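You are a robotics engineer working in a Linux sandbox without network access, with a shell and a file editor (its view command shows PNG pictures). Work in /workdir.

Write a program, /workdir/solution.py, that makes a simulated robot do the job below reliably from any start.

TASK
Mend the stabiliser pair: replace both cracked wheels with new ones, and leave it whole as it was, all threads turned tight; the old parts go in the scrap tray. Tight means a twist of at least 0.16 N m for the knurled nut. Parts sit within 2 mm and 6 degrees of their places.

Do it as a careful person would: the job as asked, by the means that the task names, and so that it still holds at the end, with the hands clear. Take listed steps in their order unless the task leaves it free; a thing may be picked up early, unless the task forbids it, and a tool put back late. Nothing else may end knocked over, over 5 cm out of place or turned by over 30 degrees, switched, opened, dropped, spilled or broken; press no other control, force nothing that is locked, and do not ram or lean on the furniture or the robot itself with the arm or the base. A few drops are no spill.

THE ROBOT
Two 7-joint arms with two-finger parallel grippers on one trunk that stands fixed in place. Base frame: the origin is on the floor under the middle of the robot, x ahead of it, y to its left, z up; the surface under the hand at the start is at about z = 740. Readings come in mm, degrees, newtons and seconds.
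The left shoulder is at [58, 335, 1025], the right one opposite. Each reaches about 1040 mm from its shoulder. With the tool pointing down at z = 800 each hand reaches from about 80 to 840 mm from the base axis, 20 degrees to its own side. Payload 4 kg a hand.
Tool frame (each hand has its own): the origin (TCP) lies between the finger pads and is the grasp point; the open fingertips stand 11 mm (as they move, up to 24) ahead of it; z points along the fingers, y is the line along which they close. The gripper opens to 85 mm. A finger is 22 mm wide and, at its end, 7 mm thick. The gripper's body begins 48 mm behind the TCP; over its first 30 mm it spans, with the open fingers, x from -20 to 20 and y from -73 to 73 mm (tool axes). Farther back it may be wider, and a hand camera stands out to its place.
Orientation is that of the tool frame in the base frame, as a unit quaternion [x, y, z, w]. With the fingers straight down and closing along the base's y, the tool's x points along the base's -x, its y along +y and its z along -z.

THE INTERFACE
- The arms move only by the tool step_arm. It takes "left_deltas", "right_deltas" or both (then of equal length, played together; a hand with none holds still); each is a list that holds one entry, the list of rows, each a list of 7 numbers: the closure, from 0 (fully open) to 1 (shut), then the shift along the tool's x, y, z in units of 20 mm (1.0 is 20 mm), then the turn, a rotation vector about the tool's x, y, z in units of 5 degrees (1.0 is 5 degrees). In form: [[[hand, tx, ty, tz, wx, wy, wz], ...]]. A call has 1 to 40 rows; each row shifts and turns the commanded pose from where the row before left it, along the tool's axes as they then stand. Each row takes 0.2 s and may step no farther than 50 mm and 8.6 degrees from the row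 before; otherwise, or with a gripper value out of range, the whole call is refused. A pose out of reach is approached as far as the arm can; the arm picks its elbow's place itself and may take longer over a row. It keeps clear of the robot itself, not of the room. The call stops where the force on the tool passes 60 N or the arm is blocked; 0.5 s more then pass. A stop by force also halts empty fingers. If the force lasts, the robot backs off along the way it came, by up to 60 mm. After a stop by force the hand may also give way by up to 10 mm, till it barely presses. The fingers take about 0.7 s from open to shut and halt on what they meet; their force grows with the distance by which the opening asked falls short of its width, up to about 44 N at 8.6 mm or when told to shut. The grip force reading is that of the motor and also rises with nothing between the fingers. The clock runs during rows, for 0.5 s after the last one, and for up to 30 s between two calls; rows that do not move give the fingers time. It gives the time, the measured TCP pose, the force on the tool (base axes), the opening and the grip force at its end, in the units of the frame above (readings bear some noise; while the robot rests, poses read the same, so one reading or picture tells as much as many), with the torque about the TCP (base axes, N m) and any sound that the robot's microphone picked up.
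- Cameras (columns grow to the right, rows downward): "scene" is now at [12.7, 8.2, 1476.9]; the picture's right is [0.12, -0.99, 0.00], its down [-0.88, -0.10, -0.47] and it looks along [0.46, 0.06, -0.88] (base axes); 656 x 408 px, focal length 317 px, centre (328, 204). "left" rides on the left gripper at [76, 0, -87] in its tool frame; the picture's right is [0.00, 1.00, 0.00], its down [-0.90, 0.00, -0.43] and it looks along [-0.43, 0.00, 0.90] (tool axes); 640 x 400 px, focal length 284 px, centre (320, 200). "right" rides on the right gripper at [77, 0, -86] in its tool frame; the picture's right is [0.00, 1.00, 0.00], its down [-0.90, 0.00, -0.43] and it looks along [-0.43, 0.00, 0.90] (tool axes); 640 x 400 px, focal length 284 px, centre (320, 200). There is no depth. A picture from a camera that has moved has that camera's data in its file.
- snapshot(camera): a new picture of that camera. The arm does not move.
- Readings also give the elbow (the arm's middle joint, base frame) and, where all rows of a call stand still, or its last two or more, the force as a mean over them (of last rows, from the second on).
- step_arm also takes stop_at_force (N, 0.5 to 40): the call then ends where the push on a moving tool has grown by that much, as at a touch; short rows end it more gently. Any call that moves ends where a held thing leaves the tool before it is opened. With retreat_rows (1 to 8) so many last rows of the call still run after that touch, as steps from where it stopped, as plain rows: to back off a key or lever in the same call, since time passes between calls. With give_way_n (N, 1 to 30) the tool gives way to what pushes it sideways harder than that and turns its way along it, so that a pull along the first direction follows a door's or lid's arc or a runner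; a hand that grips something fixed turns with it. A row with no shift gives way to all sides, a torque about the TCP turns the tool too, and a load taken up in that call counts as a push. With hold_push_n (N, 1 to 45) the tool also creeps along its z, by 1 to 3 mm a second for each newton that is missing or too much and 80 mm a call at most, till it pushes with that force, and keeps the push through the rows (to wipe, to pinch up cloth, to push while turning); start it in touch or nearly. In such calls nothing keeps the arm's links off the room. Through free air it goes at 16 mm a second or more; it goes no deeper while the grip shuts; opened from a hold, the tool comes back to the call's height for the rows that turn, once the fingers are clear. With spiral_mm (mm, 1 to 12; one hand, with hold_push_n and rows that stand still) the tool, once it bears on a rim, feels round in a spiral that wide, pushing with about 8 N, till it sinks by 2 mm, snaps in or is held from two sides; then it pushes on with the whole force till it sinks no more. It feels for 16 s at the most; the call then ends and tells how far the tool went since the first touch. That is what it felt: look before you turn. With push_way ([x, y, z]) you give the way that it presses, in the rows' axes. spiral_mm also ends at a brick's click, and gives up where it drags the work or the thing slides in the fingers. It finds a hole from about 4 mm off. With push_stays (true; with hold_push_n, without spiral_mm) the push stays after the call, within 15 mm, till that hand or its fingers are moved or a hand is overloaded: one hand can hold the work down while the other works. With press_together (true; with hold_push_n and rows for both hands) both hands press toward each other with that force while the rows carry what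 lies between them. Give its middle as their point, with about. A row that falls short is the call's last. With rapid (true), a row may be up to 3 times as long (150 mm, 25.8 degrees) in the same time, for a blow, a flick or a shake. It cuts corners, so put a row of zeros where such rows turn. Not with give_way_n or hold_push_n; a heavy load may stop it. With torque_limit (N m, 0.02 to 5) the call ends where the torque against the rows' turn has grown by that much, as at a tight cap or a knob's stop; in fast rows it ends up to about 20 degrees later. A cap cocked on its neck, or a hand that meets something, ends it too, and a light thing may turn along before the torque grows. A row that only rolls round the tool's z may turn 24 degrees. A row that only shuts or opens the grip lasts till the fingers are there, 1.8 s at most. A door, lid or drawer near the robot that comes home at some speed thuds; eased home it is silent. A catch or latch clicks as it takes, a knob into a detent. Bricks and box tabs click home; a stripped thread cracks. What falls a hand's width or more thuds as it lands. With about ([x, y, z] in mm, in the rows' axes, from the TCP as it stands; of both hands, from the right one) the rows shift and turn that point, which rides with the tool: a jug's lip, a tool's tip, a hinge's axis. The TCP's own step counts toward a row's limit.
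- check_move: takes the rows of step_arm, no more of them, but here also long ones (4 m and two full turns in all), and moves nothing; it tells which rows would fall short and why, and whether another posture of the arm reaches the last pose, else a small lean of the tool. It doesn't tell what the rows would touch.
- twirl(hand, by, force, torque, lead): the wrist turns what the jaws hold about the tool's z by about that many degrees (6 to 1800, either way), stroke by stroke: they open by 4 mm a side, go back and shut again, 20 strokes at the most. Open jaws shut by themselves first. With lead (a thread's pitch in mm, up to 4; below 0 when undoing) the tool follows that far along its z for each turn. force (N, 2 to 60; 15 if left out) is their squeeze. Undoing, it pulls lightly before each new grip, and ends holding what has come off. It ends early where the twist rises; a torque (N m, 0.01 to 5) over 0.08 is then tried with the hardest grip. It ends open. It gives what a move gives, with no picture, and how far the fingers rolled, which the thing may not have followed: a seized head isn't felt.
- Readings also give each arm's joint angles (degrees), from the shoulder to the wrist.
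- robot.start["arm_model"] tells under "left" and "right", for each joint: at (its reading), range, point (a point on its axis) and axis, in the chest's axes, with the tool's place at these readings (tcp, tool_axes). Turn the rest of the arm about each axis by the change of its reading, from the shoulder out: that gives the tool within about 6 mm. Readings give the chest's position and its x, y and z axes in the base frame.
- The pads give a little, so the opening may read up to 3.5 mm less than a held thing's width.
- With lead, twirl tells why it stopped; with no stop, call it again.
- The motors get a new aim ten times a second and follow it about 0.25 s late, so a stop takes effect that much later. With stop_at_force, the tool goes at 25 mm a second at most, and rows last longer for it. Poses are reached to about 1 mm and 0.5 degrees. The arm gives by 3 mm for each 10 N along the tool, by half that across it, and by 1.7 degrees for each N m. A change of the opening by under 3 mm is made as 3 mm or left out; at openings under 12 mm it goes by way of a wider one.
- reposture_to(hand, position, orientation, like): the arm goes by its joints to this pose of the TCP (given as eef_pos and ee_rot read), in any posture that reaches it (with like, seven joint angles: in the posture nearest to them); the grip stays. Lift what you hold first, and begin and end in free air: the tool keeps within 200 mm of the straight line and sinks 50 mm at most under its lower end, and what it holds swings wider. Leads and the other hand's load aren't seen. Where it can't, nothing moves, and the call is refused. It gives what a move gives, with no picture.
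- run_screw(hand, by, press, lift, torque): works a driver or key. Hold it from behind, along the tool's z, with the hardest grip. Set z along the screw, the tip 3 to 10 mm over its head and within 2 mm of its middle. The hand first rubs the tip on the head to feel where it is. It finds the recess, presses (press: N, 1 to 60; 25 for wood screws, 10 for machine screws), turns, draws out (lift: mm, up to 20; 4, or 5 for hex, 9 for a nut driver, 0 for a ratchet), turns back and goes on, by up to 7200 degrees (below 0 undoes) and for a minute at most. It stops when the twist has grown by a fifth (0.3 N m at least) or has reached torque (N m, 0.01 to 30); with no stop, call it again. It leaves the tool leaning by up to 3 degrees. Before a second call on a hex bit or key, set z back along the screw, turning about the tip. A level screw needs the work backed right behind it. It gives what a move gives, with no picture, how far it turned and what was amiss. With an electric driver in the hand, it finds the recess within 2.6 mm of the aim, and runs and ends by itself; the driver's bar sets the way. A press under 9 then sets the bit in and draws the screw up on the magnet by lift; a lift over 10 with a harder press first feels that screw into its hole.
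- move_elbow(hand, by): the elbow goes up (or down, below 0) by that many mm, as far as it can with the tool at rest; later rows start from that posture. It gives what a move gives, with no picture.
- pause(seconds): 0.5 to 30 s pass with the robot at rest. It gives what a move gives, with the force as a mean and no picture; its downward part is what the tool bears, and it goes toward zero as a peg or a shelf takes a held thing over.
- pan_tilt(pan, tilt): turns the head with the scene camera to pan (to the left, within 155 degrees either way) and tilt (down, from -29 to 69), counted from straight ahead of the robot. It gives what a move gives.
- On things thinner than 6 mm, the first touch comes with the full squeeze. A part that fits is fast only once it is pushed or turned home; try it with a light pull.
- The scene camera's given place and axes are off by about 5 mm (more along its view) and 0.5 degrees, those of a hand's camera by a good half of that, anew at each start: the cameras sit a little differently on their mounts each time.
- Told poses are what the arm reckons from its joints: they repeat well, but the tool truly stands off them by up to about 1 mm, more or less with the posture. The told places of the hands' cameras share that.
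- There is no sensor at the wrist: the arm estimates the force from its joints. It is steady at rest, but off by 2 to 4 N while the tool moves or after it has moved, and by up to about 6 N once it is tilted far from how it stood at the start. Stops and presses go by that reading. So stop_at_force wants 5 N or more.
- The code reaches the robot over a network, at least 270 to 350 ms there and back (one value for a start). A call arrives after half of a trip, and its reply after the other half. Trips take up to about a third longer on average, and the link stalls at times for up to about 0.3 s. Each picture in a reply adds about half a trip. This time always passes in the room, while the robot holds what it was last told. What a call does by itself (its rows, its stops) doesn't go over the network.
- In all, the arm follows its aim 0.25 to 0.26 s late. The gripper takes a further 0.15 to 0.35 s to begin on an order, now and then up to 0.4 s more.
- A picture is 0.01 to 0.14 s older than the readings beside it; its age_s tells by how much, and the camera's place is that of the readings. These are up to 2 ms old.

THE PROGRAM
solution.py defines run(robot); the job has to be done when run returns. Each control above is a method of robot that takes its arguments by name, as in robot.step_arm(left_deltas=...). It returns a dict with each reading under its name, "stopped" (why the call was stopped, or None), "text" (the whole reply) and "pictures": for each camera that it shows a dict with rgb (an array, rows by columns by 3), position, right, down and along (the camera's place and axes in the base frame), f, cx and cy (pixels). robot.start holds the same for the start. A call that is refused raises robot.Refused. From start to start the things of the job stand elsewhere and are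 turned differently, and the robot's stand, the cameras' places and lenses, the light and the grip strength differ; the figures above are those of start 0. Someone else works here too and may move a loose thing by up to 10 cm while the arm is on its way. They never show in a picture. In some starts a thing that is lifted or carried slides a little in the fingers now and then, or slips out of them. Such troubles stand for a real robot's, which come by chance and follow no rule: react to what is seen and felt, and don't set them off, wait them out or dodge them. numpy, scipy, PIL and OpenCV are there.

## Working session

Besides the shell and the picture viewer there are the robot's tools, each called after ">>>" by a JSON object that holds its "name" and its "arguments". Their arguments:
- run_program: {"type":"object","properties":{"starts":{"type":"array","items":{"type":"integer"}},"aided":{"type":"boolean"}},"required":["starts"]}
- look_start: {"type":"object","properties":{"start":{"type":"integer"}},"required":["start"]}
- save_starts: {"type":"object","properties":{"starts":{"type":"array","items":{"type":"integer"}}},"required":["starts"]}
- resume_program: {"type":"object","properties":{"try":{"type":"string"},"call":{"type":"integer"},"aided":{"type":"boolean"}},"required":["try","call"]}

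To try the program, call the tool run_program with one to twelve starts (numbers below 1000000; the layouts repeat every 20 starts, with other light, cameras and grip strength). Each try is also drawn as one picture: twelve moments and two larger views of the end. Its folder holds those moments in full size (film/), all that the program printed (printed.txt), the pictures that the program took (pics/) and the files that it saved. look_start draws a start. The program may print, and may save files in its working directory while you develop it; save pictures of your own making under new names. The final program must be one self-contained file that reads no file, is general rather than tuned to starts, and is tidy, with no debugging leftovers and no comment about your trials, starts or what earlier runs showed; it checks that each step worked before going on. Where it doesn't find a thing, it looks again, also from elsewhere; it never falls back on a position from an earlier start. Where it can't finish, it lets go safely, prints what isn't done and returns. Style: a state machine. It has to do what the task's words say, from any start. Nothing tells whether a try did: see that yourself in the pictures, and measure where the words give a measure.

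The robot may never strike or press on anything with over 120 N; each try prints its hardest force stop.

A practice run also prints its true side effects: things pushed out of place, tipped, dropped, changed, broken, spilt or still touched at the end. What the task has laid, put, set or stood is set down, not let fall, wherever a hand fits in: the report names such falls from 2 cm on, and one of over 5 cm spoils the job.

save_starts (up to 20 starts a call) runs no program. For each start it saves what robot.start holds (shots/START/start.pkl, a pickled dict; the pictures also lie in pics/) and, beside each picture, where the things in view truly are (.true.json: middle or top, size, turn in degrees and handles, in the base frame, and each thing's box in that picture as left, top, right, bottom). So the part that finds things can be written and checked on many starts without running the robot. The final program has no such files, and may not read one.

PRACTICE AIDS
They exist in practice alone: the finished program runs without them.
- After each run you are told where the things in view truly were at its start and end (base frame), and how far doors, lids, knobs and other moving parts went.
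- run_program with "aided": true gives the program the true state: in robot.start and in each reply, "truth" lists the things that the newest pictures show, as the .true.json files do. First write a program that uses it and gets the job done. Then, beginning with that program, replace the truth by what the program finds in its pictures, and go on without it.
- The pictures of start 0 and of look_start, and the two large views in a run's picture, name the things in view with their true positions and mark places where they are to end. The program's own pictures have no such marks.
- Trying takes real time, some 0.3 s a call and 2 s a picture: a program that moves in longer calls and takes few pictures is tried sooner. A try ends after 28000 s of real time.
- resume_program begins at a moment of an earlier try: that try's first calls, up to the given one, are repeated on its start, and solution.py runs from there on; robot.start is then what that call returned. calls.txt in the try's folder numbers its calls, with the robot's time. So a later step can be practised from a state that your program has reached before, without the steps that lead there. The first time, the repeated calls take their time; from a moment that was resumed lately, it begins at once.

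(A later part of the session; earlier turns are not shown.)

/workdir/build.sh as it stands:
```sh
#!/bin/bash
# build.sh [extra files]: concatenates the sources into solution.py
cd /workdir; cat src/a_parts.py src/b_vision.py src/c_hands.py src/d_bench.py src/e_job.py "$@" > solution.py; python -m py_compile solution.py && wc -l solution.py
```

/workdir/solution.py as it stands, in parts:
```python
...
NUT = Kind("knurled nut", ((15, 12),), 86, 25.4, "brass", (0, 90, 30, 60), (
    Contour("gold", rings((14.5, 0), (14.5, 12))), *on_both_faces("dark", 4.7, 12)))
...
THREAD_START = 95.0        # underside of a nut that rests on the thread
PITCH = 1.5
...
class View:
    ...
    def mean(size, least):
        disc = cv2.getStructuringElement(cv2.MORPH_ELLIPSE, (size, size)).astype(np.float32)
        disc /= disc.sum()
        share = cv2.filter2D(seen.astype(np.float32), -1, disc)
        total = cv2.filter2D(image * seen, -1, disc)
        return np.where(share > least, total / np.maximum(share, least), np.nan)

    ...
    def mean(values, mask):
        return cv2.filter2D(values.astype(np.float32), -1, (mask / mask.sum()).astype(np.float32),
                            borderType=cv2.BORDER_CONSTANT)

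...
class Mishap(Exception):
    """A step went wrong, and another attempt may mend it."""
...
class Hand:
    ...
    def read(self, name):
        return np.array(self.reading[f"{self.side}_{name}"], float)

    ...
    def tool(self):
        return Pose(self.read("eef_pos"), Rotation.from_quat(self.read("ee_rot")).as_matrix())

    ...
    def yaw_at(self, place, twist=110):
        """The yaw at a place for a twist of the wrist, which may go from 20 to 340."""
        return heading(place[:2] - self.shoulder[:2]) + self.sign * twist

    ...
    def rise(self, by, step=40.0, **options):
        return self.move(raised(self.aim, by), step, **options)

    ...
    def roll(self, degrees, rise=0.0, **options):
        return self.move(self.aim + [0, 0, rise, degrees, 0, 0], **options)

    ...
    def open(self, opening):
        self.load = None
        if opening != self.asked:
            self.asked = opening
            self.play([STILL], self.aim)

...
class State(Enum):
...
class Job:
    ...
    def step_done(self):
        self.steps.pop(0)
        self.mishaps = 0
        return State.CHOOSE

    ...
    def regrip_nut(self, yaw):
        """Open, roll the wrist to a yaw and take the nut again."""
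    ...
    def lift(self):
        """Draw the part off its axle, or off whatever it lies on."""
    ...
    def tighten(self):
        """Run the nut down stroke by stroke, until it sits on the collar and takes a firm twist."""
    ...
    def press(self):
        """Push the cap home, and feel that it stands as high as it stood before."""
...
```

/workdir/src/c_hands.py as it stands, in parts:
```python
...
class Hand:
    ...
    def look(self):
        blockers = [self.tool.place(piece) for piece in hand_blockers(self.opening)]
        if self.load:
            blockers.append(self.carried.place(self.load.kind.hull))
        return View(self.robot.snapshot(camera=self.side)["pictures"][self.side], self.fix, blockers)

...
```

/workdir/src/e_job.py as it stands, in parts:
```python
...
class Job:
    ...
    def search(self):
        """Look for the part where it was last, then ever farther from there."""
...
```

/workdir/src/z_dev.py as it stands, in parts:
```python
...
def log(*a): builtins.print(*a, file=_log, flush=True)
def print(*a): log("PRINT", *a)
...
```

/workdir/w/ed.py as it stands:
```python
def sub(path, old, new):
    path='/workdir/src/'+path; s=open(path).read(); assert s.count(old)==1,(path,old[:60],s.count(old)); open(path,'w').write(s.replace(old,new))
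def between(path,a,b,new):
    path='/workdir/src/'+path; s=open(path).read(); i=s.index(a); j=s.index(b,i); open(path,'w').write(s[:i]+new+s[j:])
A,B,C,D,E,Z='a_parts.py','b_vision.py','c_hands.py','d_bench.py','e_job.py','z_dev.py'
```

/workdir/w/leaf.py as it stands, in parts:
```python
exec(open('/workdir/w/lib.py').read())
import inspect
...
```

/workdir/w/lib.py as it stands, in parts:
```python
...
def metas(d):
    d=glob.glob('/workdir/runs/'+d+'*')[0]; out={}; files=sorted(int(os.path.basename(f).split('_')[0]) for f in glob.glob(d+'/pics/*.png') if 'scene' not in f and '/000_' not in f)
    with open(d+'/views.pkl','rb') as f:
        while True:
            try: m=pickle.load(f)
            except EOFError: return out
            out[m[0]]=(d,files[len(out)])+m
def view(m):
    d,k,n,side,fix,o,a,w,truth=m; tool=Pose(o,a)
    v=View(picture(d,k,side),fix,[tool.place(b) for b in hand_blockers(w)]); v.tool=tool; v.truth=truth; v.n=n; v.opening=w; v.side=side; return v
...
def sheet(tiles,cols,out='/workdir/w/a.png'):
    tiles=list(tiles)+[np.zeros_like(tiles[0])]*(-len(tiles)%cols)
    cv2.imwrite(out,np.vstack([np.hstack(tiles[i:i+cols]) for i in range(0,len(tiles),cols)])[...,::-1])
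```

```bash
cd /workdir; python3 - <<'E'
exec(open('w/ed.py').read())
between(E,'    def unscrew(self):','    def lift(self):','''    def screw(self, degrees, **options):
        """Turn the gripped nut along its thread, and reckon its height. True if a stop cut the turn short."""
        hand, nut, table = self.hand, self.part, self.bench.table
        start = hand.aim[3]
        stopped = hand.roll(degrees, PITCH * degrees / 360, **options)
        height = nut.pose.origin[2] + PITCH * (hand.aim[3] - start) / 360
        nut.pose.origin[2] = np.clip(height, table + NUT.seat, table + THREAD_START)
        return stopped

    def unscrew(self):
        """Undo the nut stroke by stroke, until it follows a light pull."""
        hand, nut = self.hand, self.part
        for _ in range(14):
            self.regrip_nut(hand.yaw_at(nut.pose.origin, 175) - self.STROKE / 2)
            if nut.pose.origin[2] >= self.bench.table + THREAD_START:
                before = hand.tool.origin[2]
                hand.rise(4.0)
                if hand.tool.origin[2] > before + 2.5:
                    return State.LIFT
                hand.rise(-4.0)
            self.screw(self.STROKE)
        raise Mishap(f"the {nut} does not come off")

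''')
between(E,'    def tighten(self):','    def press(self):','''    def tighten(self):
        """Run the nut down stroke by stroke, until it sits on the collar and takes a firm twist."""
        hand, nut = self.hand, self.part
        seat = self.bench.table + NUT.seat
        for _ in range(24):
            self.regrip_nut(hand.yaw_at(nut.pose.origin, 175) + self.STROKE / 2)
            hand.rise(-1.2)
            may_sit = self.screw(-self.STROKE, torque_limit=self.RUN_DOWN_TWIST) or nut.pose.origin[2] <= seat
            if may_sit and all(self.twist_taken() > self.TIGHT_TWIST for _ in range(2)):
                if nut.pose.origin[2] > seat + 2.5:
                    raise Mishap(f"the {nut} jams above its seat")
                nut.pose.origin[2] = seat
                return self.step_done()
        raise Mishap(f"the {nut} does not get tight")

    def twist_taken(self):
        """Turn the nut on with the full grip, and give the twist over that of the empty hand."""
        hand = self.hand

        def twist(turn):
            readings = []
            for _ in range(6):
                turn(-8)
                readings.append(hand.read("torque")[2])
            return np.mean(readings)

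        self.regrip_nut(hand.yaw_at(hand.aim, 175) + 60)
        self.screw(-30)
        loaded = twist(self.screw)
        hand.open(NUT.width + 13)
        hand.roll(60)
        hand.roll(-12)
        return loaded - twist(hand.roll)

''')
E
./build.sh src/z_dev.py src/z_drop.py; awk 'length>110' src/[a-e]_*.py; python3 -c "import ast;ast.parse(open('solution.py').read())"
```

```text
1640 solution.py
```

>>> {"name": "run_program", "arguments": {"starts": [81,91,98,93,87,89,94,85,82,96], "aided": true}}

```text
start 81: the program ran to its end; ended at 1044 s after 309 calls; force stops 0; side effects: none; picture: runs/025_start81/film.png
truly, at the start (base frame, mm): new red wheel middle [325.0, 160.0, 760.0], turned -1.0 degrees; axle collar middle [395.0, -15.0, 821.0], turned -90.0 degrees; new red wheel middle [622.0, 157.0, 760.0], turned -119.0 degrees; axle collar middle [395.0, -185.0, 821.0], turned -90.0 degrees; knurled nut middle [395.0, -15.0, 832.0], turned -90.0 degrees; end cap middle [395.0, -15.0, 848.0], turned -90.0 degrees; knurled nut middle [395.0, -185.0, 832.0], turned -90.0 degrees; end cap middle [395.0, -185.0, 848.0], turned -90.0 degrees; cracked wheel middle [395.0, -15.0, 796.0], turned -90.0 degrees; cracked wheel middle [395.0, -185.0, 796.0], turned -90.0 degrees; scrap tray top [409.0, -482.0, 744.0], turned -118.0 degrees; scrap tray middle [409.0, -482.0, 758.0], turned -118.0 degrees; leaflet middle [712.0, -161.0, 873.0], turned -90.0 degrees
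truly, at the end (base frame, mm): new red wheel middle [325.0, 160.0, 760.0], turned -1.0 degrees; new red wheel middle [622.0, 157.0, 760.0], turned -119.0 degrees; axle collar middle [366.0, -181.0, 807.0], turned -73.0 degrees; knurled nut middle [395.0, -15.0, 832.0], turned -90.0 degrees; end cap middle [395.0, -15.0, 848.0], turned -90.0 degrees; knurled nut middle [455.0, -300.0, 746.0], turned -158.0 degrees; end cap middle [394.0, -300.0, 749.0], turned -120.0 degrees; cracked wheel middle [395.0, -15.0, 796.0], turned -90.0 degrees; cracked wheel middle [395.0, -185.0, 796.0], turned -89.0 degrees; scrap tray top [409.0, -482.0, 744.0], turned -118.0 degrees; scrap tray middle [409.0, -482.0, 758.0], turned -118.0 degrees; leaflet middle [712.0, -161.0, 873.0], turned -90.0 degrees
end t 1043.3 calls 309 left 6

start 91: the program ran to its end; ended at 1061 s after 412 calls; force stops 0; side effects: stab worn0 was dropped, not set down; picture: runs/025_start91/film.png
truly, at the start (base frame, mm): new red wheel middle [340.0, 282.0, 760.0], turned 149.0 degrees; axle collar middle [395.0, 35.0, 821.0], turned -90.0 degrees; new red wheel middle [687.0, 209.0, 760.0], turned 8.0 degrees; axle collar middle [395.0, -135.0, 821.0], turned -90.0 degrees; knurled nut middle [395.0, 35.0, 832.0], turned -90.0 degrees; end cap middle [395.0, 35.0, 848.0], turned -90.0 degrees; knurled nut middle [395.0, -135.0, 832.0], turned -90.0 degrees; end cap middle [395.0, -135.0, 848.0], turned -90.0 degrees; cracked wheel middle [395.0, 35.0, 796.0], turned -90.0 degrees; cracked wheel middle [395.0, -135.0, 796.0], turned -90.0 degrees; scrap tray top [383.0, -343.0, 744.0], turned -80.0 degrees; scrap tray middle [383.0, -343.0, 758.0], turned -80.0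 degrees; leaflet middle [698.0, -131.0, 873.0], turned -91.0 degrees
truly, at the end (base frame, mm): 
end t 1060.4 calls 412 left 5

start 98: the program ran to its end; ended at 906 s after 444 calls; force stops 0; side effects: none; picture: runs/025_start98/film.png
truly, at the start (base frame, mm): new red wheel middle [450.0, 331.0, 760.0], turned -80.0 degrees; axle collar middle [395.0, 35.0, 821.0], turned -90.0 degrees; new red wheel middle [547.0, 173.0, 760.0], turned -160.0 degrees; axle collar middle [395.0, -135.0, 821.0], turned -90.0 degrees; knurled nut middle [395.0, 35.0, 832.0], turned -90.0 degrees; end cap middle [395.0, 35.0, 848.0], turned -90.0 degrees; knurled nut middle [395.0, -135.0, 832.0], turned -90.0 degrees; end cap middle [395.0, -135.0, 848.0], turned -90.0 degrees; cracked wheel middle [395.0, 35.0, 796.0], turned -90.0 degrees; cracked wheel middle [395.0, -135.0, 796.0], turned -90.0 degrees; scrap tray top [459.0, -374.0, 744.0], turned -63.0 degrees; scrap tray middle [459.0, -374.0, 758.0], turned -63.0 degrees
truly, at the end (base frame, mm): new red wheel middle [450.0, 331.0, 760.0], turned -80.0 degrees; new red wheel middle [547.0, 173.0, 760.0], turned -160.0 degrees; knurled nut middle [395.0, 35.0, 832.0], turned -90.0 degrees; end cap middle [395.0, 35.0, 848.0], turned -90.0 degrees; knurled nut middle [395.0, -135.0, 832.0], turned -90.0 degrees; end cap middle [457.0, -257.0, 751.0], turned 71.0 degrees; cracked wheel middle [395.0, 35.0, 796.0], turned -90.0 degrees; cracked wheel middle [395.0, -135.0, 796.0], turned -90.0 degrees; scrap tray top [459.0, -374.0, 744.0], turned -63.0 degrees; scrap tray middle [459.0, -374.0, 758.0], turned -63.0 degrees
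end t 905.7 calls 444 left 8

start 93: the program ran to its end; ended at 1395 s after 565 calls; force stops 0; side effects: none; picture: runs/025_start93/film.png
truly, at the start (base frame, mm): new red wheel middle [307.0, 222.0, 760.0], turned 89.0 degrees; axle collar middle [445.0, 35.0, 821.0], turned -90.0 degrees; new red wheel middle [502.0, 197.0, 760.0], turned -40.0 degrees; axle collar middle [445.0, -135.0, 821.0], turned -90.0 degrees; knurled nut middle [445.0, 35.0, 832.0], turned -90.0 degrees; end cap middle [445.0, 35.0, 848.0], turned -90.0 degrees; knurled nut middle [445.0, -135.0, 832.0], turned -90.0 degrees; end cap middle [445.0, -135.0, 848.0], turned -90.0 degrees; cracked wheel middle [445.0, 35.0, 796.0], turned -90.0 degrees; cracked wheel middle [445.0, -135.0, 796.0], turned -90.0 degrees; scrap tray top [479.0, -347.0, 744.0], turned -91.0 degrees; scrap tray middle [479.0, -347.0, 758.0], turned -91.0 degrees; leaflet middle [764.0, 82.0, 873.0], turned -90.0 degrees
truly, at the end (base frame, mm): new red wheel middle [446.0, 35.0, 796.0], turned 176.0 degrees; axle collar middle [445.0, 35.0, 821.0], turned -170.0 degrees; new red wheel middle [502.0, 197.0, 760.0], turned -40.0 degrees; knurled nut middle [379.0, 23.0, 755.0], turned -30.0 degrees; end cap middle [387.0, 140.0, 749.0], turned -152.0 degrees; knurled nut middle [445.0, -135.0, 832.0], turned -90.0 degrees; end cap middle [445.0, -135.0, 848.0], turned -90.0 degrees; cracked wheel middle [410.0, -343.0, 764.0], turned -129.0 degrees; cracked wheel middle [445.0, -135.0, 796.0], turned -90.0 degrees; scrap tray top [479.0, -347.0, 744.0], turned -91.0 degrees; scrap tray middle [479.0, -347.0, 758.0], turned -91.0 degrees
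end t 1394.9 calls 565 left 2

start 87: the program ran to its end; ended at 925 s after 374 calls; force stops 0; side effects: none; picture: runs/025_start87/film.png
truly, at the start (base frame, mm): new red wheel middle [345.0, 356.0, 760.0], turned 124.0 degrees; axle collar middle [445.0, 85.0, 821.0], turned -90.0 degrees; new red wheel middle [564.0, 382.0, 760.0], turned -75.0 degrees; axle collar middle [445.0, -85.0, 821.0], turned -90.0 degrees; knurled nut middle [445.0, 85.0, 832.0], turned -90.0 degrees; end cap middle [445.0, 85.0, 848.0], turned -90.0 degrees; knurled nut middle [445.0, -85.0, 832.0], turned -90.0 degrees; end cap middle [445.0, -85.0, 848.0], turned -90.0 degrees; cracked wheel middle [445.0, 85.0, 796.0], turned -90.0 degrees; cracked wheel middle [445.0, -85.0, 796.0], turned -90.0 degrees; scrap tray top [418.0, -379.0, 744.0], turned -90.0 degrees; scrap tray middle [418.0, -379.0, 758.0], turned -90.0 degrees
truly, at the end (base frame, mm): new red wheel middle [345.0, 356.0, 760.0], turned 124.0 degrees; axle collar middle [504.0, 200.0, 745.0], turned -74.0 degrees; new red wheel middle [564.0, 382.0, 760.0], turned -75.0 degrees; knurled nut middle [322.0, 90.0, 746.0], turned -150.0 degrees; end cap middle [444.0, 200.0, 749.0], turned -109.0 degrees; knurled nut middle [445.0, -85.0, 832.0], turned -90.0 degrees; end cap middle [445.0, -85.0, 848.0], turned -90.0 degrees; cracked wheel middle [280.0, -217.0, 760.0], turned 57.0 degrees; cracked wheel middle [445.0, -85.0, 796.0], turned -90.0 degrees; scrap tray top [418.0, -381.0, 744.0], turned -89.0 degrees; scrap tray middle [418.0, -381.0, 758.0], turned -89.0 degrees
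end t 925.0 calls 374 left 5

start 89: the program ran to its end; ended at 2415 s after 1064 calls; force stops 0; side effects: none; picture: runs/025_start89/film.png
truly, at the start (base frame, mm): new red wheel middle [502.0, 398.0, 760.0], turned 91.0 degrees; axle collar middle [595.0, 85.0, 821.0], turned -90.0 degrees; new red wheel middle [701.0, 314.0, 760.0], turned 113.0 degrees; axle collar middle [595.0, -85.0, 821.0], turned -90.0 degrees; knurled nut middle [595.0, 85.0, 832.0], turned -90.0 degrees; end cap middle [595.0, 85.0, 848.0], turned -90.0 degrees; knurled nut middle [595.0, -85.0, 832.0], turned -90.0 degrees; end cap middle [595.0, -85.0, 848.0], turned -90.0 degrees; cracked wheel middle [595.0, 85.0, 796.0], turned -90.0 degrees; cracked wheel middle [595.0, -85.0, 796.0], turned -90.0 degrees; scrap tray top [582.0, -329.0, 744.0], turned -75.0 degrees; scrap tray middle [582.0, -329.0, 758.0], turned -75.0 degrees
truly, at the end (base frame, mm): new red wheel middle [595.0, 85.0, 796.0], turned -4.0 degrees; new red wheel middle [701.0, 314.0, 760.0], turned 113.0 degrees; knurled nut middle [595.0, 85.0, 832.0], turned 118.0 degrees; end cap middle [570.0, 101.0, 803.0], turned 10.0 degrees; knurled nut middle [595.0, -85.0, 832.0], turned -90.0 degrees; end cap middle [595.0, -85.0, 848.0], turned -90.0 degrees; cracked wheel middle [519.0, -346.0, 764.0], turned -132.0 degrees; cracked wheel middle [595.0, -85.0, 796.0], turned -90.0 degrees; scrap tray top [582.0, -329.0, 744.0], turned -75.0 degrees; scrap tray middle [582.0, -329.0, 758.0], turned -75.0 degrees
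end t 2414.4 calls 1064 left 1

start 94: the program ran to its end; ended at 2035 s after 864 calls; force stops 0; side effects: none; picture: runs/025_start94/film.png
truly, at the start (base frame, mm): new red wheel middle [303.0, 385.0, 760.0], turned 142.0 degrees; axle collar middle [395.0, 185.0, 821.0], turned -90.0 degrees; new red wheel middle [485.0, 429.0, 760.0], turned -106.0 degrees; knurled nut middle [395.0, 185.0, 832.0], turned -90.0 degrees; end cap middle [395.0, 185.0, 848.0], turned -90.0 degrees; knurled nut middle [395.0, 15.0, 832.0], turned -90.0 degrees; end cap middle [395.0, 15.0, 848.0], turned -90.0 degrees; cracked wheel middle [395.0, 185.0, 796.0], turned -90.0 degrees; cracked wheel middle [395.0, 15.0, 796.0], turned -90.0 degrees; scrap tray top [447.0, -250.0, 744.0], turned -104.0 degrees; scrap tray middle [447.0, -250.0, 758.0], turned -104.0 degrees; leaflet middle [718.0, 222.0, 873.0], turned -89.0 degrees
truly, at the end (base frame, mm): new red wheel middle [395.0, 184.0, 796.0], turned 106.0 degrees; new red wheel middle [485.0, 429.0, 760.0], turned -106.0 degrees; knurled nut middle [395.0, 185.0, 832.0], turned 174.0 degrees; end cap middle [371.0, 208.0, 803.0], turned 48.0 degrees; knurled nut middle [395.0, 15.0, 832.0], turned -90.0 degrees; end cap middle [395.0, 15.0, 848.0], turned -90.0 degrees; cracked wheel middle [387.0, -234.0, 764.0], turned -133.0 degrees; cracked wheel middle [395.0, 15.0, 796.0], turned -90.0 degrees; scrap tray top [447.0, -250.0, 744.0], turned -104.0 degrees; scrap tray middle [447.0, -250.0, 758.0], turned -104.0 degrees; leaflet middle [718.0, 222.0, 873.0], turned -89.0 degrees
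end t 2035.1 calls 864 left 1

start 85: the program ran to its end; ended at 1310 s after 504 calls; force stops 0; side effects: none; picture: runs/025_start85/film.png
truly, at the start (base frame, mm): new red wheel middle [338.0, 433.0, 760.0], turned -124.0 degrees; axle collar middle [395.0, 135.0, 821.0], turned -90.0 degrees; new red wheel middle [566.0, 384.0, 760.0], turned -22.0 degrees; axle collar middle [395.0, -35.0, 821.0], turned -90.0 degrees; knurled nut middle [395.0, 135.0, 832.0], turned -90.0 degrees; end cap middle [395.0, 135.0, 848.0], turned -90.0 degrees; knurled nut middle [395.0, -35.0, 832.0], turned -90.0 degrees; end cap middle [395.0, -35.0, 848.0], turned -90.0 degrees; cracked wheel middle [395.0, 135.0, 796.0], turned -90.0 degrees; cracked wheel middle [395.0, -35.0, 796.0], turned -90.0 degrees; scrap tray top [511.0, -324.0, 744.0], turned -77.0 degrees; scrap tray middle [511.0, -324.0, 758.0], turned -77.0 degrees; leaflet middle [738.0, 46.0, 873.0], turned -79.0 degrees
truly, at the end (base frame, mm): new red wheel middle [338.0, 433.0, 760.0], turned -124.0 degrees; axle collar middle [457.0, 250.0, 745.0], turned -55.0 degrees; new red wheel middle [566.0, 384.0, 760.0], turned -22.0 degrees; end cap middle [396.0, 249.0, 749.0], turned 16.0 degrees; knurled nut middle [395.0, -35.0, 832.0], turned -90.0 degrees; end cap middle [395.0, -35.0, 848.0], turned -90.0 degrees; cracked wheel middle [280.0, 139.0, 760.0], turned -73.0 degrees; cracked wheel middle [395.0, -35.0, 796.0], turned -90.0 degrees; scrap tray top [511.0, -324.0, 744.0], turned -77.0 degrees; scrap tray middle [511.0, -324.0, 758.0], turned -77.0 degrees
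end t 1310.3 calls 504 left 5

start 82: the program ran to its end; ended at 2141 s after 711 calls; force stops 0; side effects: stab worn1 was dropped, not set down; picture: runs/025_start82/film.png
truly, at the start (base frame, mm): new red wheel middle [371.0, 270.0, 760.0], turned 176.0 degrees; axle collar middle [495.0, 85.0, 821.0], turned -90.0 degrees; new red wheel middle [608.0, 271.0, 760.0], turned 60.0 degrees; axle collar middle [495.0, -85.0, 821.0], turned -90.0 degrees; knurled nut middle [495.0, 85.0, 832.0], turned -90.0 degrees; end cap middle [495.0, 85.0, 848.0], turned -90.0 degrees; knurled nut middle [495.0, -85.0, 832.0], turned -90.0 degrees; end cap middle [495.0, -85.0, 848.0], turned -90.0 degrees; cracked wheel middle [495.0, 85.0, 796.0], turned -90.0 degrees; cracked wheel middle [495.0, -85.0, 796.0], turned -90.0 degrees; scrap tray top [515.0, -302.0, 744.0], turned -78.0 degrees; scrap tray middle [515.0, -302.0, 758.0], turned -78.0 degrees
truly, at the end (base frame, mm): new red wheel middle [371.0, 270.0, 760.0], turned 176.0 degrees; axle collar middle [495.0, 85.0, 821.0], turned -90.0 degrees; new red wheel middle [608.0, 271.0, 760.0], turned 60.0 degrees; axle collar middle [373.0, -141.0, 745.0], turned -91.0 degrees; knurled nut middle [495.0, 85.0, 832.0], turned -90.0 degrees; end cap middle [495.0, 85.0, 848.0], turned -90.0 degrees; knurled nut middle [373.0, -31.0, 746.0], turned 21.0 degrees; end cap middle [372.0, -87.0, 749.0], turned -46.0 degrees; cracked wheel middle [495.0, 85.0, 796.0], turned -90.0 degrees; cracked wheel middle [558.0, -184.0, 776.0], turned 139.0 degrees; scrap tray top [516.0, -306.0, 744.0], turned -79.0 degrees; scrap tray middle [516.0, -306.0, 758.0], turned -79.0 degrees
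end t 2141.2 calls 711 left 5

start 96: the program ran to its end; ended at 941 s after 401 calls; force stops 0; side effects: stab worn0 was dropped, not set down; picture: runs/025_start96/film.png
truly, at the start (base frame, mm): new red wheel middle [433.0, 309.0, 760.0], turned -75.0 degrees; axle collar middle [445.0, 85.0, 821.0], turned -90.0 degrees; new red wheel middle [614.0, 283.0, 760.0], turned 175.0 degrees; axle collar middle [445.0, -85.0, 821.0], turned -90.0 degrees; knurled nut middle [445.0, 85.0, 832.0], turned -90.0 degrees; end cap middle [445.0, 85.0, 848.0], turned -90.0 degrees; knurled nut middle [445.0, -85.0, 832.0], turned -90.0 degrees; end cap middle [445.0, -85.0, 848.0], turned -90.0 degrees; cracked wheel middle [445.0, 85.0, 796.0], turned -90.0 degrees; cracked wheel middle [445.0, -85.0, 796.0], turned -90.0 degrees; scrap tray top [473.0, -351.0, 744.0], turned -94.0 degrees; scrap tray middle [473.0, -351.0, 758.0], turned -94.0 degrees
truly, at the end (base frame, mm): new red wheel middle [433.0, 310.0, 760.0], turned -75.0 degrees; axle collar middle [315.0, 63.0, 745.0], turned -97.0 degrees; new red wheel middle [614.0, 283.0, 760.0], turned 175.0 degrees; knurled nut middle [445.0, 200.0, 746.0], turned 176.0 degrees; end cap middle [358.0, 138.0, 749.0], turned 152.0 degrees; knurled nut middle [445.0, -85.0, 832.0], turned -90.0 degrees; end cap middle [445.0, -85.0, 848.0], turned -90.0 degrees; cracked wheel middle [280.0, 85.0, 760.0], turned -61.0 degrees; cracked wheel middle [445.0, -86.0, 796.0], turned -91.0 degrees; scrap tray top [473.0, -351.0, 744.0], turned -94.0 degrees; scrap tray middle [473.0, -351.0, 758.0], turned -94.0 degrees
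end t 941.3 calls 401 left 5
```

```bash
cd /workdir; for d in runs/025_start*; do echo "== ${d:14}: drops $(grep -c '  DROP' $d/log.txt)"; grep -E "PRINT|  DROP|FOUND" $d/log.txt | grep -v -E 'Not done|slipped out' | cut -c1-130 | tail -9; done; echo; for d in runs/01[5-8]_start*; do echo -n "${d:5}: $(grep -c '  DROP' $d/log.txt) $(tail -1 $d/printed.txt | awk '{print $NF}'); "; done
```

```text
== 81: drops 2
    DROP knurled nut near [409.3, -211.3, 892.9]
    FOUND knurled nut  at [420.2, -224.7, 804.7] tilt 0 TRUE off [-1.2, 0.7, 0.3] tilt 178
    DROP axle collar near [303.9, -121.4, 894.1]
PRINT Search: the axle collar of the right axle is nowhere in view.
== 82: drops 2
    FOUND cracked wheel  at [556.5, -180.9, 789.9] tilt 9 TRUE off [2.5, -2.1, -14.9] tilt 170
PRINT Grip: the fingers missed the cracked wheel.
    FOUND cracked wheel  at [418.3, 307.9, 818.3] tilt 36 TRUE off [76.7, -222.9, -22.3] tilt 0
PRINT Grip: the cracked wheel of the right axle is no longer there.
    FOUND cracked wheel  at [411.0, 314.3, 822.7] tilt 22 TRUE off [84.0, -229.3, -26.7] tilt 0
PRINT Grip: the cracked wheel of the right axle is no longer there.
    FOUND cracked wheel  at [404.4, 310.1, 810.1] tilt 0 TRUE off [90.6, -225.1, -14.1] tilt 0
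PRINT Grip: the cracked wheel of the right axle is no longer there.
PRINT Search: the cracked wheel of the right axle is nowhere in view.
== 85: drops 3
PRINT Grip: the fingers missed the cracked wheel.
    FOUND cracked wheel  at [274.9, 147.2, 777.8] tilt 0 TRUE off [-1.9, 0.8, -17.8] tilt 180
PRINT Grip: the fingers missed the cracked wheel.
    FOUND cracked wheel  at [273.0, 146.6, 774.1] tilt 6 TRUE off [-0.0, 1.4, -14.1] tilt 180
PRINT Grip: the fingers missed the cracked wheel.
    FOUND cracked wheel  at [279.2, 137.8, 774.0] tilt 7 TRUE off [0.8, 1.2, -14.0] tilt 180
PRINT Grip: the fingers missed the cracked wheel.
    FOUND cracked wheel  at [372.4, 5.8, 826.2] tilt 22 TRUE off [22.6, -40.8, -30.2] tilt 0
PRINT Grip: the cracked wheel of the left axle is no longer there.
== 87: drops 2
PRINT Grip: the fingers missed the cracked wheel.
    FOUND cracked wheel  at [402.1, -448.2, 788.7] tilt 45
PRINT Grip: the cracked wheel of the left axle is no longer there.
    FOUND cracked wheel  at [280.9, -273.7, 835.2] tilt 20
PRINT Grip: the cracked wheel of the left axle is no longer there.
    FOUND cracked wheel  at [262.2, -220.0, 776.2] tilt 0
PRINT Grip: the fingers missed the cracked wheel.
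    FOUND cracked wheel  at [377.6, -431.4, 804.3] tilt 43 TRUE off [-97.6, 214.4, -44.3] tilt 180
PRINT Grip: the cracked wheel of the left axle is no longer there.
== 89: drops 7
    FOUND end cap  at [463.1, 179.1, 748.3] tilt 0 TRUE off [-0.1, -0.1, 0.7] tilt 0
    DROP end cap near [595.1, 84.0, 893.4]
    FOUND end cap  at [570.5, 101.7, 807.1] tilt 41 TRUE off [-0.5, -0.7, -4.1] tilt 0
PRINT Grip: the end cap of the left axle is no longer there.
    FOUND end cap  at [570.3, 101.7, 807.3] tilt 39 TRUE off [-0.3, -0.7, -4.3] tilt 0
PRINT Grip: the fingers met something by the end cap of the left axle.
    FOUND end cap  at [570.4, 100.4, 803.6] tilt 0 TRUE off [-0.4, 0.6, -0.6] tilt 0
PRINT Grip: the end cap of the left axle is no longer there.
PRINT Search: the end cap of the left axle is nowhere in view.
== 91: drops 2
PRINT Grip: the fingers missed the cracked wheel.
    FOUND cracked wheel  at [272.0, -146.4, 775.1] tilt 0 TRUE off [-0.0, -0.6, -15.1] tilt 180
PRINT Grip: the fingers missed the cracked wheel.
    FOUND cracked wheel  at [272.4, -146.2, 775.2] tilt 0
PRINT Grip: the fingers missed the cracked wheel.
    FOUND cracked wheel  at [270.5, -144.5, 775.2] tilt 0 TRUE off [0.5, -0.5, -15.2] tilt 180
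PRINT Grip: the fingers missed the cracked wheel.
    FOUND cracked wheel  at [370.6, -94.2, 826.2] tilt 24
PRINT Grip: the cracked wheel of the left axle is no longer there.
== 93: drops 6
    FOUND knurled nut  at [379.0, 22.6, 754.5] tilt 90 TRUE off [0.0, 0.4, 0.5] tilt 90
PRINT Grip: the fingers met something by the knurled nut of the left axle.
    FOUND knurled nut  at [379.0, 22.6, 754.5] tilt 90 TRUE off [0.0, 0.4, 0.5] tilt 90
PRINT Grip: the fingers met something by the knurled nut of the left axle.
    FOUND knurled nut  at [379.0, 22.5, 754.5] tilt 90 TRUE off [-0.0, 0.5, 0.5] tilt 90
PRINT Grip: the fingers met something by the knurled nut of the left axle.
    FOUND knurled nut  at [379.1, 22.5, 754.5] tilt 90 TRUE off [-0.1, 0.5, 0.5] tilt 90
PRINT Grip: the fingers met something by the knurled nut of the left axle.
PRINT Search: the knurled nut of the left axle is nowhere in view.
== 94: drops 5
    FOUND knurled nut  at [453.2, 303.1, 745.4] tilt 0 TRUE off [0.8, -1.1, 0.6] tilt 0
PRINT Grip: the end cap of the left axle is no longer there.
    FOUND end cap  at [278.3, 328.6, 748.9] tilt 0 TRUE off [0.7, -0.6, 0.1] tilt 0
    DROP end cap near [392.3, 184.0, 893.6]
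    FOUND end cap  at [370.2, 208.4, 803.4] tilt 180 TRUE off [0.8, -0.4, -0.4] tilt 180
PRINT Grip: the end cap of the left axle is no longer there.
    FOUND end cap  at [370.2, 208.3, 803.0] tilt 180 TRUE off [0.8, -0.3, 0.0] tilt 180
PRINT Grip: the end cap of the left axle is no longer there.
PRINT Search: the end cap of the left axle is nowhere in view.
== 96: drops 3
PRINT Grip: the fingers missed the cracked wheel.
    FOUND cracked wheel  at [250.5, 58.9, 776.4] tilt 0 TRUE off [0.5, 0.1, -16.4] tilt 180
PRINT Grip: the fingers missed the cracked wheel.
    FOUND cracked wheel  at [265.3, 71.1, 775.8] tilt 0
PRINT Grip: the fingers missed the cracked wheel.
    FOUND cracked wheel  at [287.1, 93.2, 776.2] tilt 0 TRUE off [-0.1, 0.8, -16.2] tilt 180
PRINT Grip: the fingers missed the cracked wheel.
    FOUND cracked wheel  at [299.8, 104.7, 775.6] tilt 0 TRUE off [0.2, 0.3, -15.6] tilt 180
PRINT Grip: the fingers missed the cracked wheel.
== 98: drops 1
    FOUND end cap  at [457.9, -257.9, 750.6] tilt 90 TRUE off [-0.9, 0.9, 0.4] tilt 90
PRINT Grip: the fingers met something by the end cap of the right axle.
    FOUND end cap  at [458.0, -257.8, 750.6] tilt 90 TRUE off [-1.0, 0.8, 0.4] tilt 90
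PRINT Grip: the fingers met something by the end cap of the right axle.
    FOUND end cap  at [458.1, -258.0, 750.6] tilt 90 TRUE off [-1.1, 1.0, 0.4] tilt 90
PRINT Grip: the fingers met something by the end cap of the right axle.
    FOUND end cap  at [458.0, -257.9, 750.6] tilt 90 TRUE off [-1.0, 0.9, 0.4] tilt 90
PRINT Grip: the fingers met something by the end cap of the right axle.
PRINT Search: the end cap of the right axle is nowhere in view.

015_start20: 0 0; 015_start22: 0 0; 015_start30: 0 0; 015_start35: 0 0; 015_start37: 0 0; 015_start9: 0 0; 016_start21: 2 3; 016_start23: 7 2; 016_start24: 3 4; 016_start26: 9 0; 016_start27: 8 0; 016_start29: 1 6; 016_start32: 7 1; 016_start38: 2 5; 017_start19: 0 ; 017_start4: 0 ; 018_start12: 0 0; 018_start14: 0 3; 018_start17: 0 0; 018_start19: 0 0; 018_start26: 0 0; 018_start3: 0 0; 
```

```bash
cd /workdir; python3 - <<'E'
import glob,re
tot=0;runs=0
for d in sorted(glob.glob('runs/0[012]*')):
    try: L=open(d+'/log.txt').read().split('\n')
    except: continue
    if any('  DROP' in l for l in L) or len(L)<500: continue
    runs+=1
    for i,l in enumerate(L):
        if l.startswith('PRINT') and 'slipped' in l:
            prev=[x for x in L[:i] if re.match(r' \d+ t\d+ [lr] n',x)][-1]
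            p=re.search(r' p (\[.*?\])',prev).group(1); dd=re.search(r' d(\[.*?\])',prev).group(1)
            nxt=[x for x in L[i:] if 'FOUND' in x][:1]
            tot+=1
            print(d[5:],l[6:44],dd,p,(nxt[0][10:75] if nxt else None))
print(runs,tot)
E
```

```text
011_start4 PARK: the knurled nut slipped out of t [125.3, 36.2, -0.2] [326.9, 20.6, 894.0] None
011_start5 LIFT: the axle collar slipped out of t [0.0, 0.0, -42.0] [395.4, 134.9, 854.9] None
015_start30 Slide_on: the new wheel slipped out of [0.0, 0.0, -113.0] [563.7, 300.8, 915.3] new wheel  at [539.9, 284.2, 759.6] tilt 0 TRUE off [0.1, -0.2, 0
018_start12 Slide_on: the new wheel slipped out of [0.0, 0.0, -113.0] [622.3, 343.6, 915.1] new wheel  at [608.7, 342.1, 759.7] tilt 0 TRUE off [1.3, 0.9, 0.
018_start12 Slide_on: the new wheel slipped out of [-25.2, 70.4, 0.0] [533.9, 341.5, 914.3] new wheel  at [524.5, 336.0, 759.7] tilt 0 TRUE off [0.5, 1.0, 0.
018_start12 Slide_on: the new wheel slipped out of [0.0, 0.0, -113.0] [524.1, 337.0, 914.5] new wheel  at [521.3, 333.7, 759.7] tilt 0 TRUE off [0.7, 0.3, 0.
018_start12 Slide_on: the new wheel slipped out of [0.0, 0.0, -113.0] [521.4, 334.5, 804.6] new wheel  at [529.6, 338.1, 759.7] tilt 0 TRUE off [0.4, 0.9, 0.
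018_start12 Slide_on: the new wheel slipped out of [463.1, 54.4, 1.2] [496.8, 154.9, 915.0] new wheel  at [507.8, 218.6, 759.7] tilt 0 TRUE off [0.2, 0.4, 0.
018_start17 Slide_on: the axle collar slipped out  [0.0, 0.0, -113.0] [383.2, 249.0, 894.5] axle collar  at [392.4, 251.3, 744.7] tilt 0 TRUE off [0.6, 0.7, 
019_start47 Slide_on: the knurled nut slipped out  [0.0, 0.0, -113.0] [322.2, -82.2, 893.9] knurled nut  at [297.3, -96.6, 745.6] tilt 0
024_start60 Lift: the cracked wheel slipped out of [0.0, 0.0, -82.0] [394.9, -35.0, 862.4] cracked wheel mounted at [394.1, -35.2, 795.6] tilt 0
024_start67 Lift: the end cap slipped out of the f [0.0, 0.0, -15.0] [445.5, 187.8, 782.8] end cap  at [448.9, 185.5, 749.0] tilt 0
56 12
```

```bash
cd /workdir; for s in 89 94; do echo "=== $s"; grep -E "SEEN|rest |FOUND|PRINT" runs/025_start$s/log.txt | tail -22 | grep -v "Not done" | head -14| cut -c1-170; done; for s in 98 93; do echo "=== $s"; grep -B3 -E "met something" runs/025_start$s/log.txt | grep -E "SEEN|stop_at" | cut -c1-210; done; echo === 81;  grep -E "rest " runs/025_start81/log.txt | sed -n 2,9p | cut -c1-170
```

```text
=== 89
    rest end cap spot [668.1, -22.5, 766.8] q 0.52 at [668.4, -18.1, 766.4] tilt 84 TRUE off [-73.4, -66.9, 81.6] tilt 0
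    rest end cap spot [665.8, -32.9, 760.4] q 0.46 at [668.1, -38.2, 765.8] tilt 89 TRUE off [-73.1, -46.8, 82.2] tilt 0
    rest end cap spot [665.8, -119.3, 768.4] q 0.6 at [666.8, -117.8, 767.0] tilt 49 TRUE off [-71.8, 32.8, 81.0] tilt 0
    rest end cap spot [663.7, -117.7, 769.8] q 0.56 at [668.8, -115.2, 767.2] tilt 101 TRUE off [-73.8, 30.2, 80.8] tilt 0
    rest end cap spot [741.4, -88.7, 808.4] q 0.34 at [743.7, -90.5, 804.4] tilt 49 TRUE off [-148.7, 5.5, 43.6] tilt 0
    rest end cap spot [662.2, -4.1, 752.4] q 0.51 at [668.3, -13.4, 765.3] tilt 127 TRUE off [-73.3, -71.6, 82.7] tilt 0
    rest end cap spot [667.7, -16.7, 762.9] q 0.53 at [667.6, -14.1, 767.1] tilt 83 TRUE off [-72.6, -70.9, 80.9] tilt 0
    rest end cap spot [658.6, 10.3, 760.4] q 0.52 at [668.3, -5.1, 766.6] tilt 83 TRUE off [-73.3, -79.9, 81.4] tilt 0
    rest end cap spot [668.5, -9.2, 767.1] q 0.54 at [668.2, -7.8, 766.2] tilt 92 TRUE off [-73.2, -77.2, 81.8] tilt 0
    rest end cap spot [674.8, -110.3, 800.4] q 0.48 at [667.7, -112.1, 768.1] tilt 38 TRUE off [-72.7, 27.1, 79.9] tilt 0
    SEEN search end cap False q 0.0 shift [0.0, 0.0] at [595.4, 84.3, 848.3] tilt 0 TRUE off [-25.4, 16.7, -45.3] tilt 0
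    rest end cap spot [732.8, 313.5, 792.4] q 0.29 at [735.4, 312.1, 792.1] tilt 56 TRUE off [-165.4, -211.1, 10.9] tilt 0
    SEEN search end cap False q 0.0 shift [0.0, 0.0] at [595.4, 84.3, 848.3] tilt 0 TRUE off [-25.4, 16.7, -45.3] tilt 0
    SEEN search end cap False q 0.0 shift [0.0, 0.0] at [595.4, 84.3, 848.3] tilt 0 TRUE off [-25.4, 16.7, -45.3] tilt 0
=== 94
    SEEN search end cap False q 0.0 shift [0.0, 0.0] at [394.5, 185.7, 848.9] tilt 0 TRUE off [-23.5, 22.3, -45.9] tilt 180
    rest end cap spot [467.1, 63.5, 769.0] q 0.49 at [468.4, 60.8, 766.4] tilt 93 TRUE off [-73.4, -45.8, 81.6] tilt 0
    rest end cap spot [467.1, 85.1, 769.0] q 0.53 at [469.6, 92.4, 763.6] tilt 94 TRUE off [-74.6, -77.4, 84.4] tilt 0
    rest end cap spot [473.7, 92.6, 763.3] q 0.52 at [468.9, 86.3, 767.5] tilt 97 TRUE off [-73.9, -71.3, 80.5] tilt 0
    rest end cap spot [467.1, -15.7, 769.0] q 0.59 at [468.6, -12.1, 768.3] tilt 86 TRUE off [-73.6, 27.1, 79.7] tilt 0
    rest end cap spot [468.5, -8.0, 768.5] q 0.58 at [468.4, -12.1, 767.1] tilt 87 TRUE off [-73.4, 27.1, 80.9] tilt 0
    rest end cap spot [458.1, 70.7, 753.0] q 0.45 at [468.6, 62.2, 767.0] tilt 82 TRUE off [-73.6, -47.2, 81.0] tilt 0
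    rest end cap spot [542.7, 16.7, 801.0] q 0.36 at [537.6, 13.4, 802.1] tilt 69 TRUE off [-142.6, 1.6, 45.9] tilt 0
    rest end cap spot [533.7, 4.1, 825.0] q 0.27 at [530.0, 9.9, 827.7] tilt 101 TRUE off [-135.0, 5.1, 20.3] tilt 0
    rest end cap spot [519.3, 9.5, 817.0] q 0.35 at [524.8, 10.7, 804.2] tilt 84 TRUE off [-129.8, 4.3, 43.8] tilt 0
    rest end cap spot [537.3, -199.3, 753.0] q 0.22 at [542.8, -183.3, 762.8] tilt 70 TRUE off [-147.8, 198.3, 85.2] tilt 0
    SEEN search end cap False q 0.0 shift [0.0, 0.0] at [394.5, 185.7, 848.9] tilt 0 TRUE off [-23.5, 22.3, -45.9] tilt 180
    SEEN search end cap False q 0.0 shift [0.0, 0.0] at [394.5, 185.7, 848.9] tilt 0 TRUE off [-23.5, 22.3, -45.9] tilt 180
    SEEN search end cap False q 0.0 shift [0.0, 0.0] at [394.5, 185.7, 848.9] tilt 0 TRUE off [-23.5, 22.3, -45.9] tilt 180
=== 98
    SEEN grip end cap True q 1.0 shift [0.0, -0.1] at [458.1, -258.0, 750.6] tilt 90 TRUE off [-1.1, 1.0, 0.4] tilt 90
 84 t160 r n15 c0.55 d[-0.0, 7.8, 44.3] w0 {'stop_at_force': 7.0} p [455.9, -254.2, 794.2] F [-1.1, -0.4, 2.5] T 0.04 o 38.4 q [13, 38, -6, 108, 18, 42, 129] the force on the tool changed by 
    SEEN grip end cap True q 1.0 shift [0.2, 0.3] at [458.0, -257.6, 750.6] tilt 90 TRUE off [-1.0, 0.6, 0.4] tilt 90
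 104 t197 r n15 c0.55 d[0.0, -0.0, 45.0] w0 {'stop_at_force': 7.0} p [460.4, -258.6, 798.5] F [-0.2, -0.1, 1.3] T -0.03 o 38.4 q [3, 35, -10, 113, 11, 33, 139] the force on the tool changed by 
    SEEN grip end cap True q 1.0 shift [0.1, 0.3] at [458.0, -257.5, 750.6] tilt 90 TRUE off [-1.0, 0.5, 0.4] tilt 90
 125 t235 r n15 c0.55 d[15.2, -7.8, 41.6] w0 {'stop_at_force': 7.0} p [454.1, -259.6, 800.9] F [-2.0, -0.4, 1.4] T 0.12 o 38.0 q [20, 29, 11, 137, 27, -8, 121] the force on the tool changed by 
    SEEN grip end cap True q 1.0 shift [0.1, 0.2] at [458.2, -257.7, 750.6] tilt 90 TRUE off [-1.2, 0.7, 0.4] tilt 90
 147 t276 r n15 c0.55 d[-0.0, 15.4, 42.3] w0 {'stop_at_force': 7.0} p [463.0, -252.5, 790.0] F [-1.0, -0.4, 3.2] T 0.18 o 38.0 q [15, 44, -11, 100, 28, 54, 117] the force on the tool changed by 
    SEEN grip end cap True q 1.0 shift [-0.1, 0.0] at [457.9, -257.8, 750.6] tilt 90 TRUE off [-0.9, 0.8, 0.4] tilt 90
 168 t314 r n15 c0.55 d[-0.0, -7.8, 44.3] w0 {'stop_at_force': 7.0} p [453.3, -259.4, 802.2] F [-2.1, 0.2, 2.7] T 0.07 o 38.4 q [-13, 34, -22, 118, 9, 25, 146] the force on the tool changed by 
=== 93
    SEEN grip knurled nut True q 0.85 shift [0.3, 0.5] at [379.3, 22.9, 754.5] tilt 90 TRUE off [-0.3, 0.1, 0.5] tilt 90
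 351 t814 l n15 c0.46 d[-0.0, -22.5, 39.0] w0 {'stop_at_force': 7.0} p [369.1, 22.8, 804.6] F [-0.1, 0.7, 1.5] T -0.26 o 46.4 q [67, 33, 20, 137, 0, -17, -113] the force on the tool changed by 
    SEEN grip knurled nut True q 1.0 shift [0.4, 0.2] at [379.4, 22.9, 754.5] tilt 90 TRUE off [-0.4, 0.1, 0.5] tilt 90
 367 t857 l n15 c0.46 d[0.0, 22.5, 39.0] w0 {'stop_at_force': 7.0} p [368.5, 22.8, 804.5] F [-0.2, 0.9, 1.3] T -0.3 o 46.4 q [89, 41, 51, 137, 50, -26, 14] the force on the tool changed by 
    SEEN grip knurled nut True q 0.89 shift [0.4, 0.4] at [379.4, 23.0, 754.5] tilt 90 TRUE off [-0.4, 0.0, 0.5] tilt 90
 383 t892 l n15 c0.46 d[-0.0, -22.5, 39.0] w0 {'stop_at_force': 7.0} p [367.9, 22.5, 804.5] F [0.1, 2.0, 2.6] T -0.31 o 46.4 q [70, 34, 23, 137, 3, -16, -117] the force on the tool changed by 
    SEEN grip knurled nut True q 0.98 shift [0.7, 0.3] at [379.7, 22.8, 754.5] tilt 90 TRUE off [-0.7, 0.2, 0.5] tilt 90
 399 t934 l n15 c0.46 d[0.0, 22.5, 39.0] w0 {'stop_at_force': 7.0} p [368.1, 23.1, 804.4] F [0.4, 1.4, 3.1] T -0.16 o 46.4 q [91, 43, 56, 138, 55, -28, 9] the force on the tool changed by 
    SEEN grip knurled nut True q 0.93 shift [0.3, 0.5] at [379.4, 23.0, 754.5] tilt 90 TRUE off [-0.4, 0.0, 0.5] tilt 90
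 415 t972 l n15 c0.46 d[-0.0, -22.5, 39.0] w0 {'stop_at_force': 7.0} p [367.0, 23.2, 804.1] F [-1.1, 0.7, 2.3] T -0.22 o 46.4 q [70, 34, 22, 137, 3, -16, -117] the force on the tool changed by 
=== 81
    rest axle collar spot [350.2, -28.7, 800.7] q 0.26 at [352.7, -27.5, 785.1] tilt 63 TRUE off [42.3, 12.5, 35.9] tilt 0
    rest axle collar spot [371.5, -73.5, 792.7] q 0.11 at [371.3, -72.3, 787.4] tilt 76 TRUE off [23.7, 57.3, 33.6] tilt 0
    rest axle collar spot [350.2, -67.1, 808.7] q 0.26 at [361.8, -61.2, 794.4] tilt 73 TRUE off [33.2, 46.2, 26.6] tilt 0
    rest axle collar spot [345.9, -15.9, 808.7] q 0.25 at [346.8, -15.4, 804.8] tilt 84 TRUE off [48.2, 0.4, 16.2] tilt 0
    rest axle collar spot [444.0, -105.5, 792.7] q 0.35 at [446.3, -110.0, 796.8] tilt 82 TRUE off [-80.3, -71.0, 10.2] tilt 90
    rest axle collar spot [365.1, -184.4, 816.7] q 0.26 at [365.2, -184.2, 815.7] tilt 84 TRUE off [0.8, 3.2, -8.7] tilt 90
    rest axle collar spot [397.1, -77.7, 800.7] q 0.37 at [403.4, -68.3, 790.5] tilt 82 TRUE off [-8.4, 53.3, 30.5] tilt 0
    rest axle collar spot [192.3, -254.8, 752.7] q 0.27 at [176.4, -263.0, 742.7] tilt 55 TRUE off [189.6, 82.0, 64.3] tilt 90
```

```bash
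cd /workdir; cat > w/t23.py <<'E'
exec(open('/workdir/w/lib.py').read())
import re
ims=[]
for s,pat,k in ((89,'SEEN grip end cap False',0),(94,'SEEN grip end cap False',1),(98,'SEEN grip end cap True',0),(93,'SEEN grip knurled nut True',-1),(81,'rest axle collar',0),(85,'SEEN grip cracked wheel True',0)):
    L=open(f'/workdir/runs/025_start{s}/log.txt').read().split('\n')
    i=[j for j,l in enumerate(L) if pat in l][k]
    n=[int(l.split()[0]) for l in L[:i] if 'snapshot' in l][-1]
    v=view(metas(f'025_start{s}')[n]); im=(255*(v.rgb/255.)**0.7).astype(np.uint8)[:,70:570].copy(); cv2.putText(im,str(s),(4,20),0,0.7,(255,255,0),2); ims.append(im)
sheet(ims,3)
E
python3 w/t23.py
```

```text
(no output)
```

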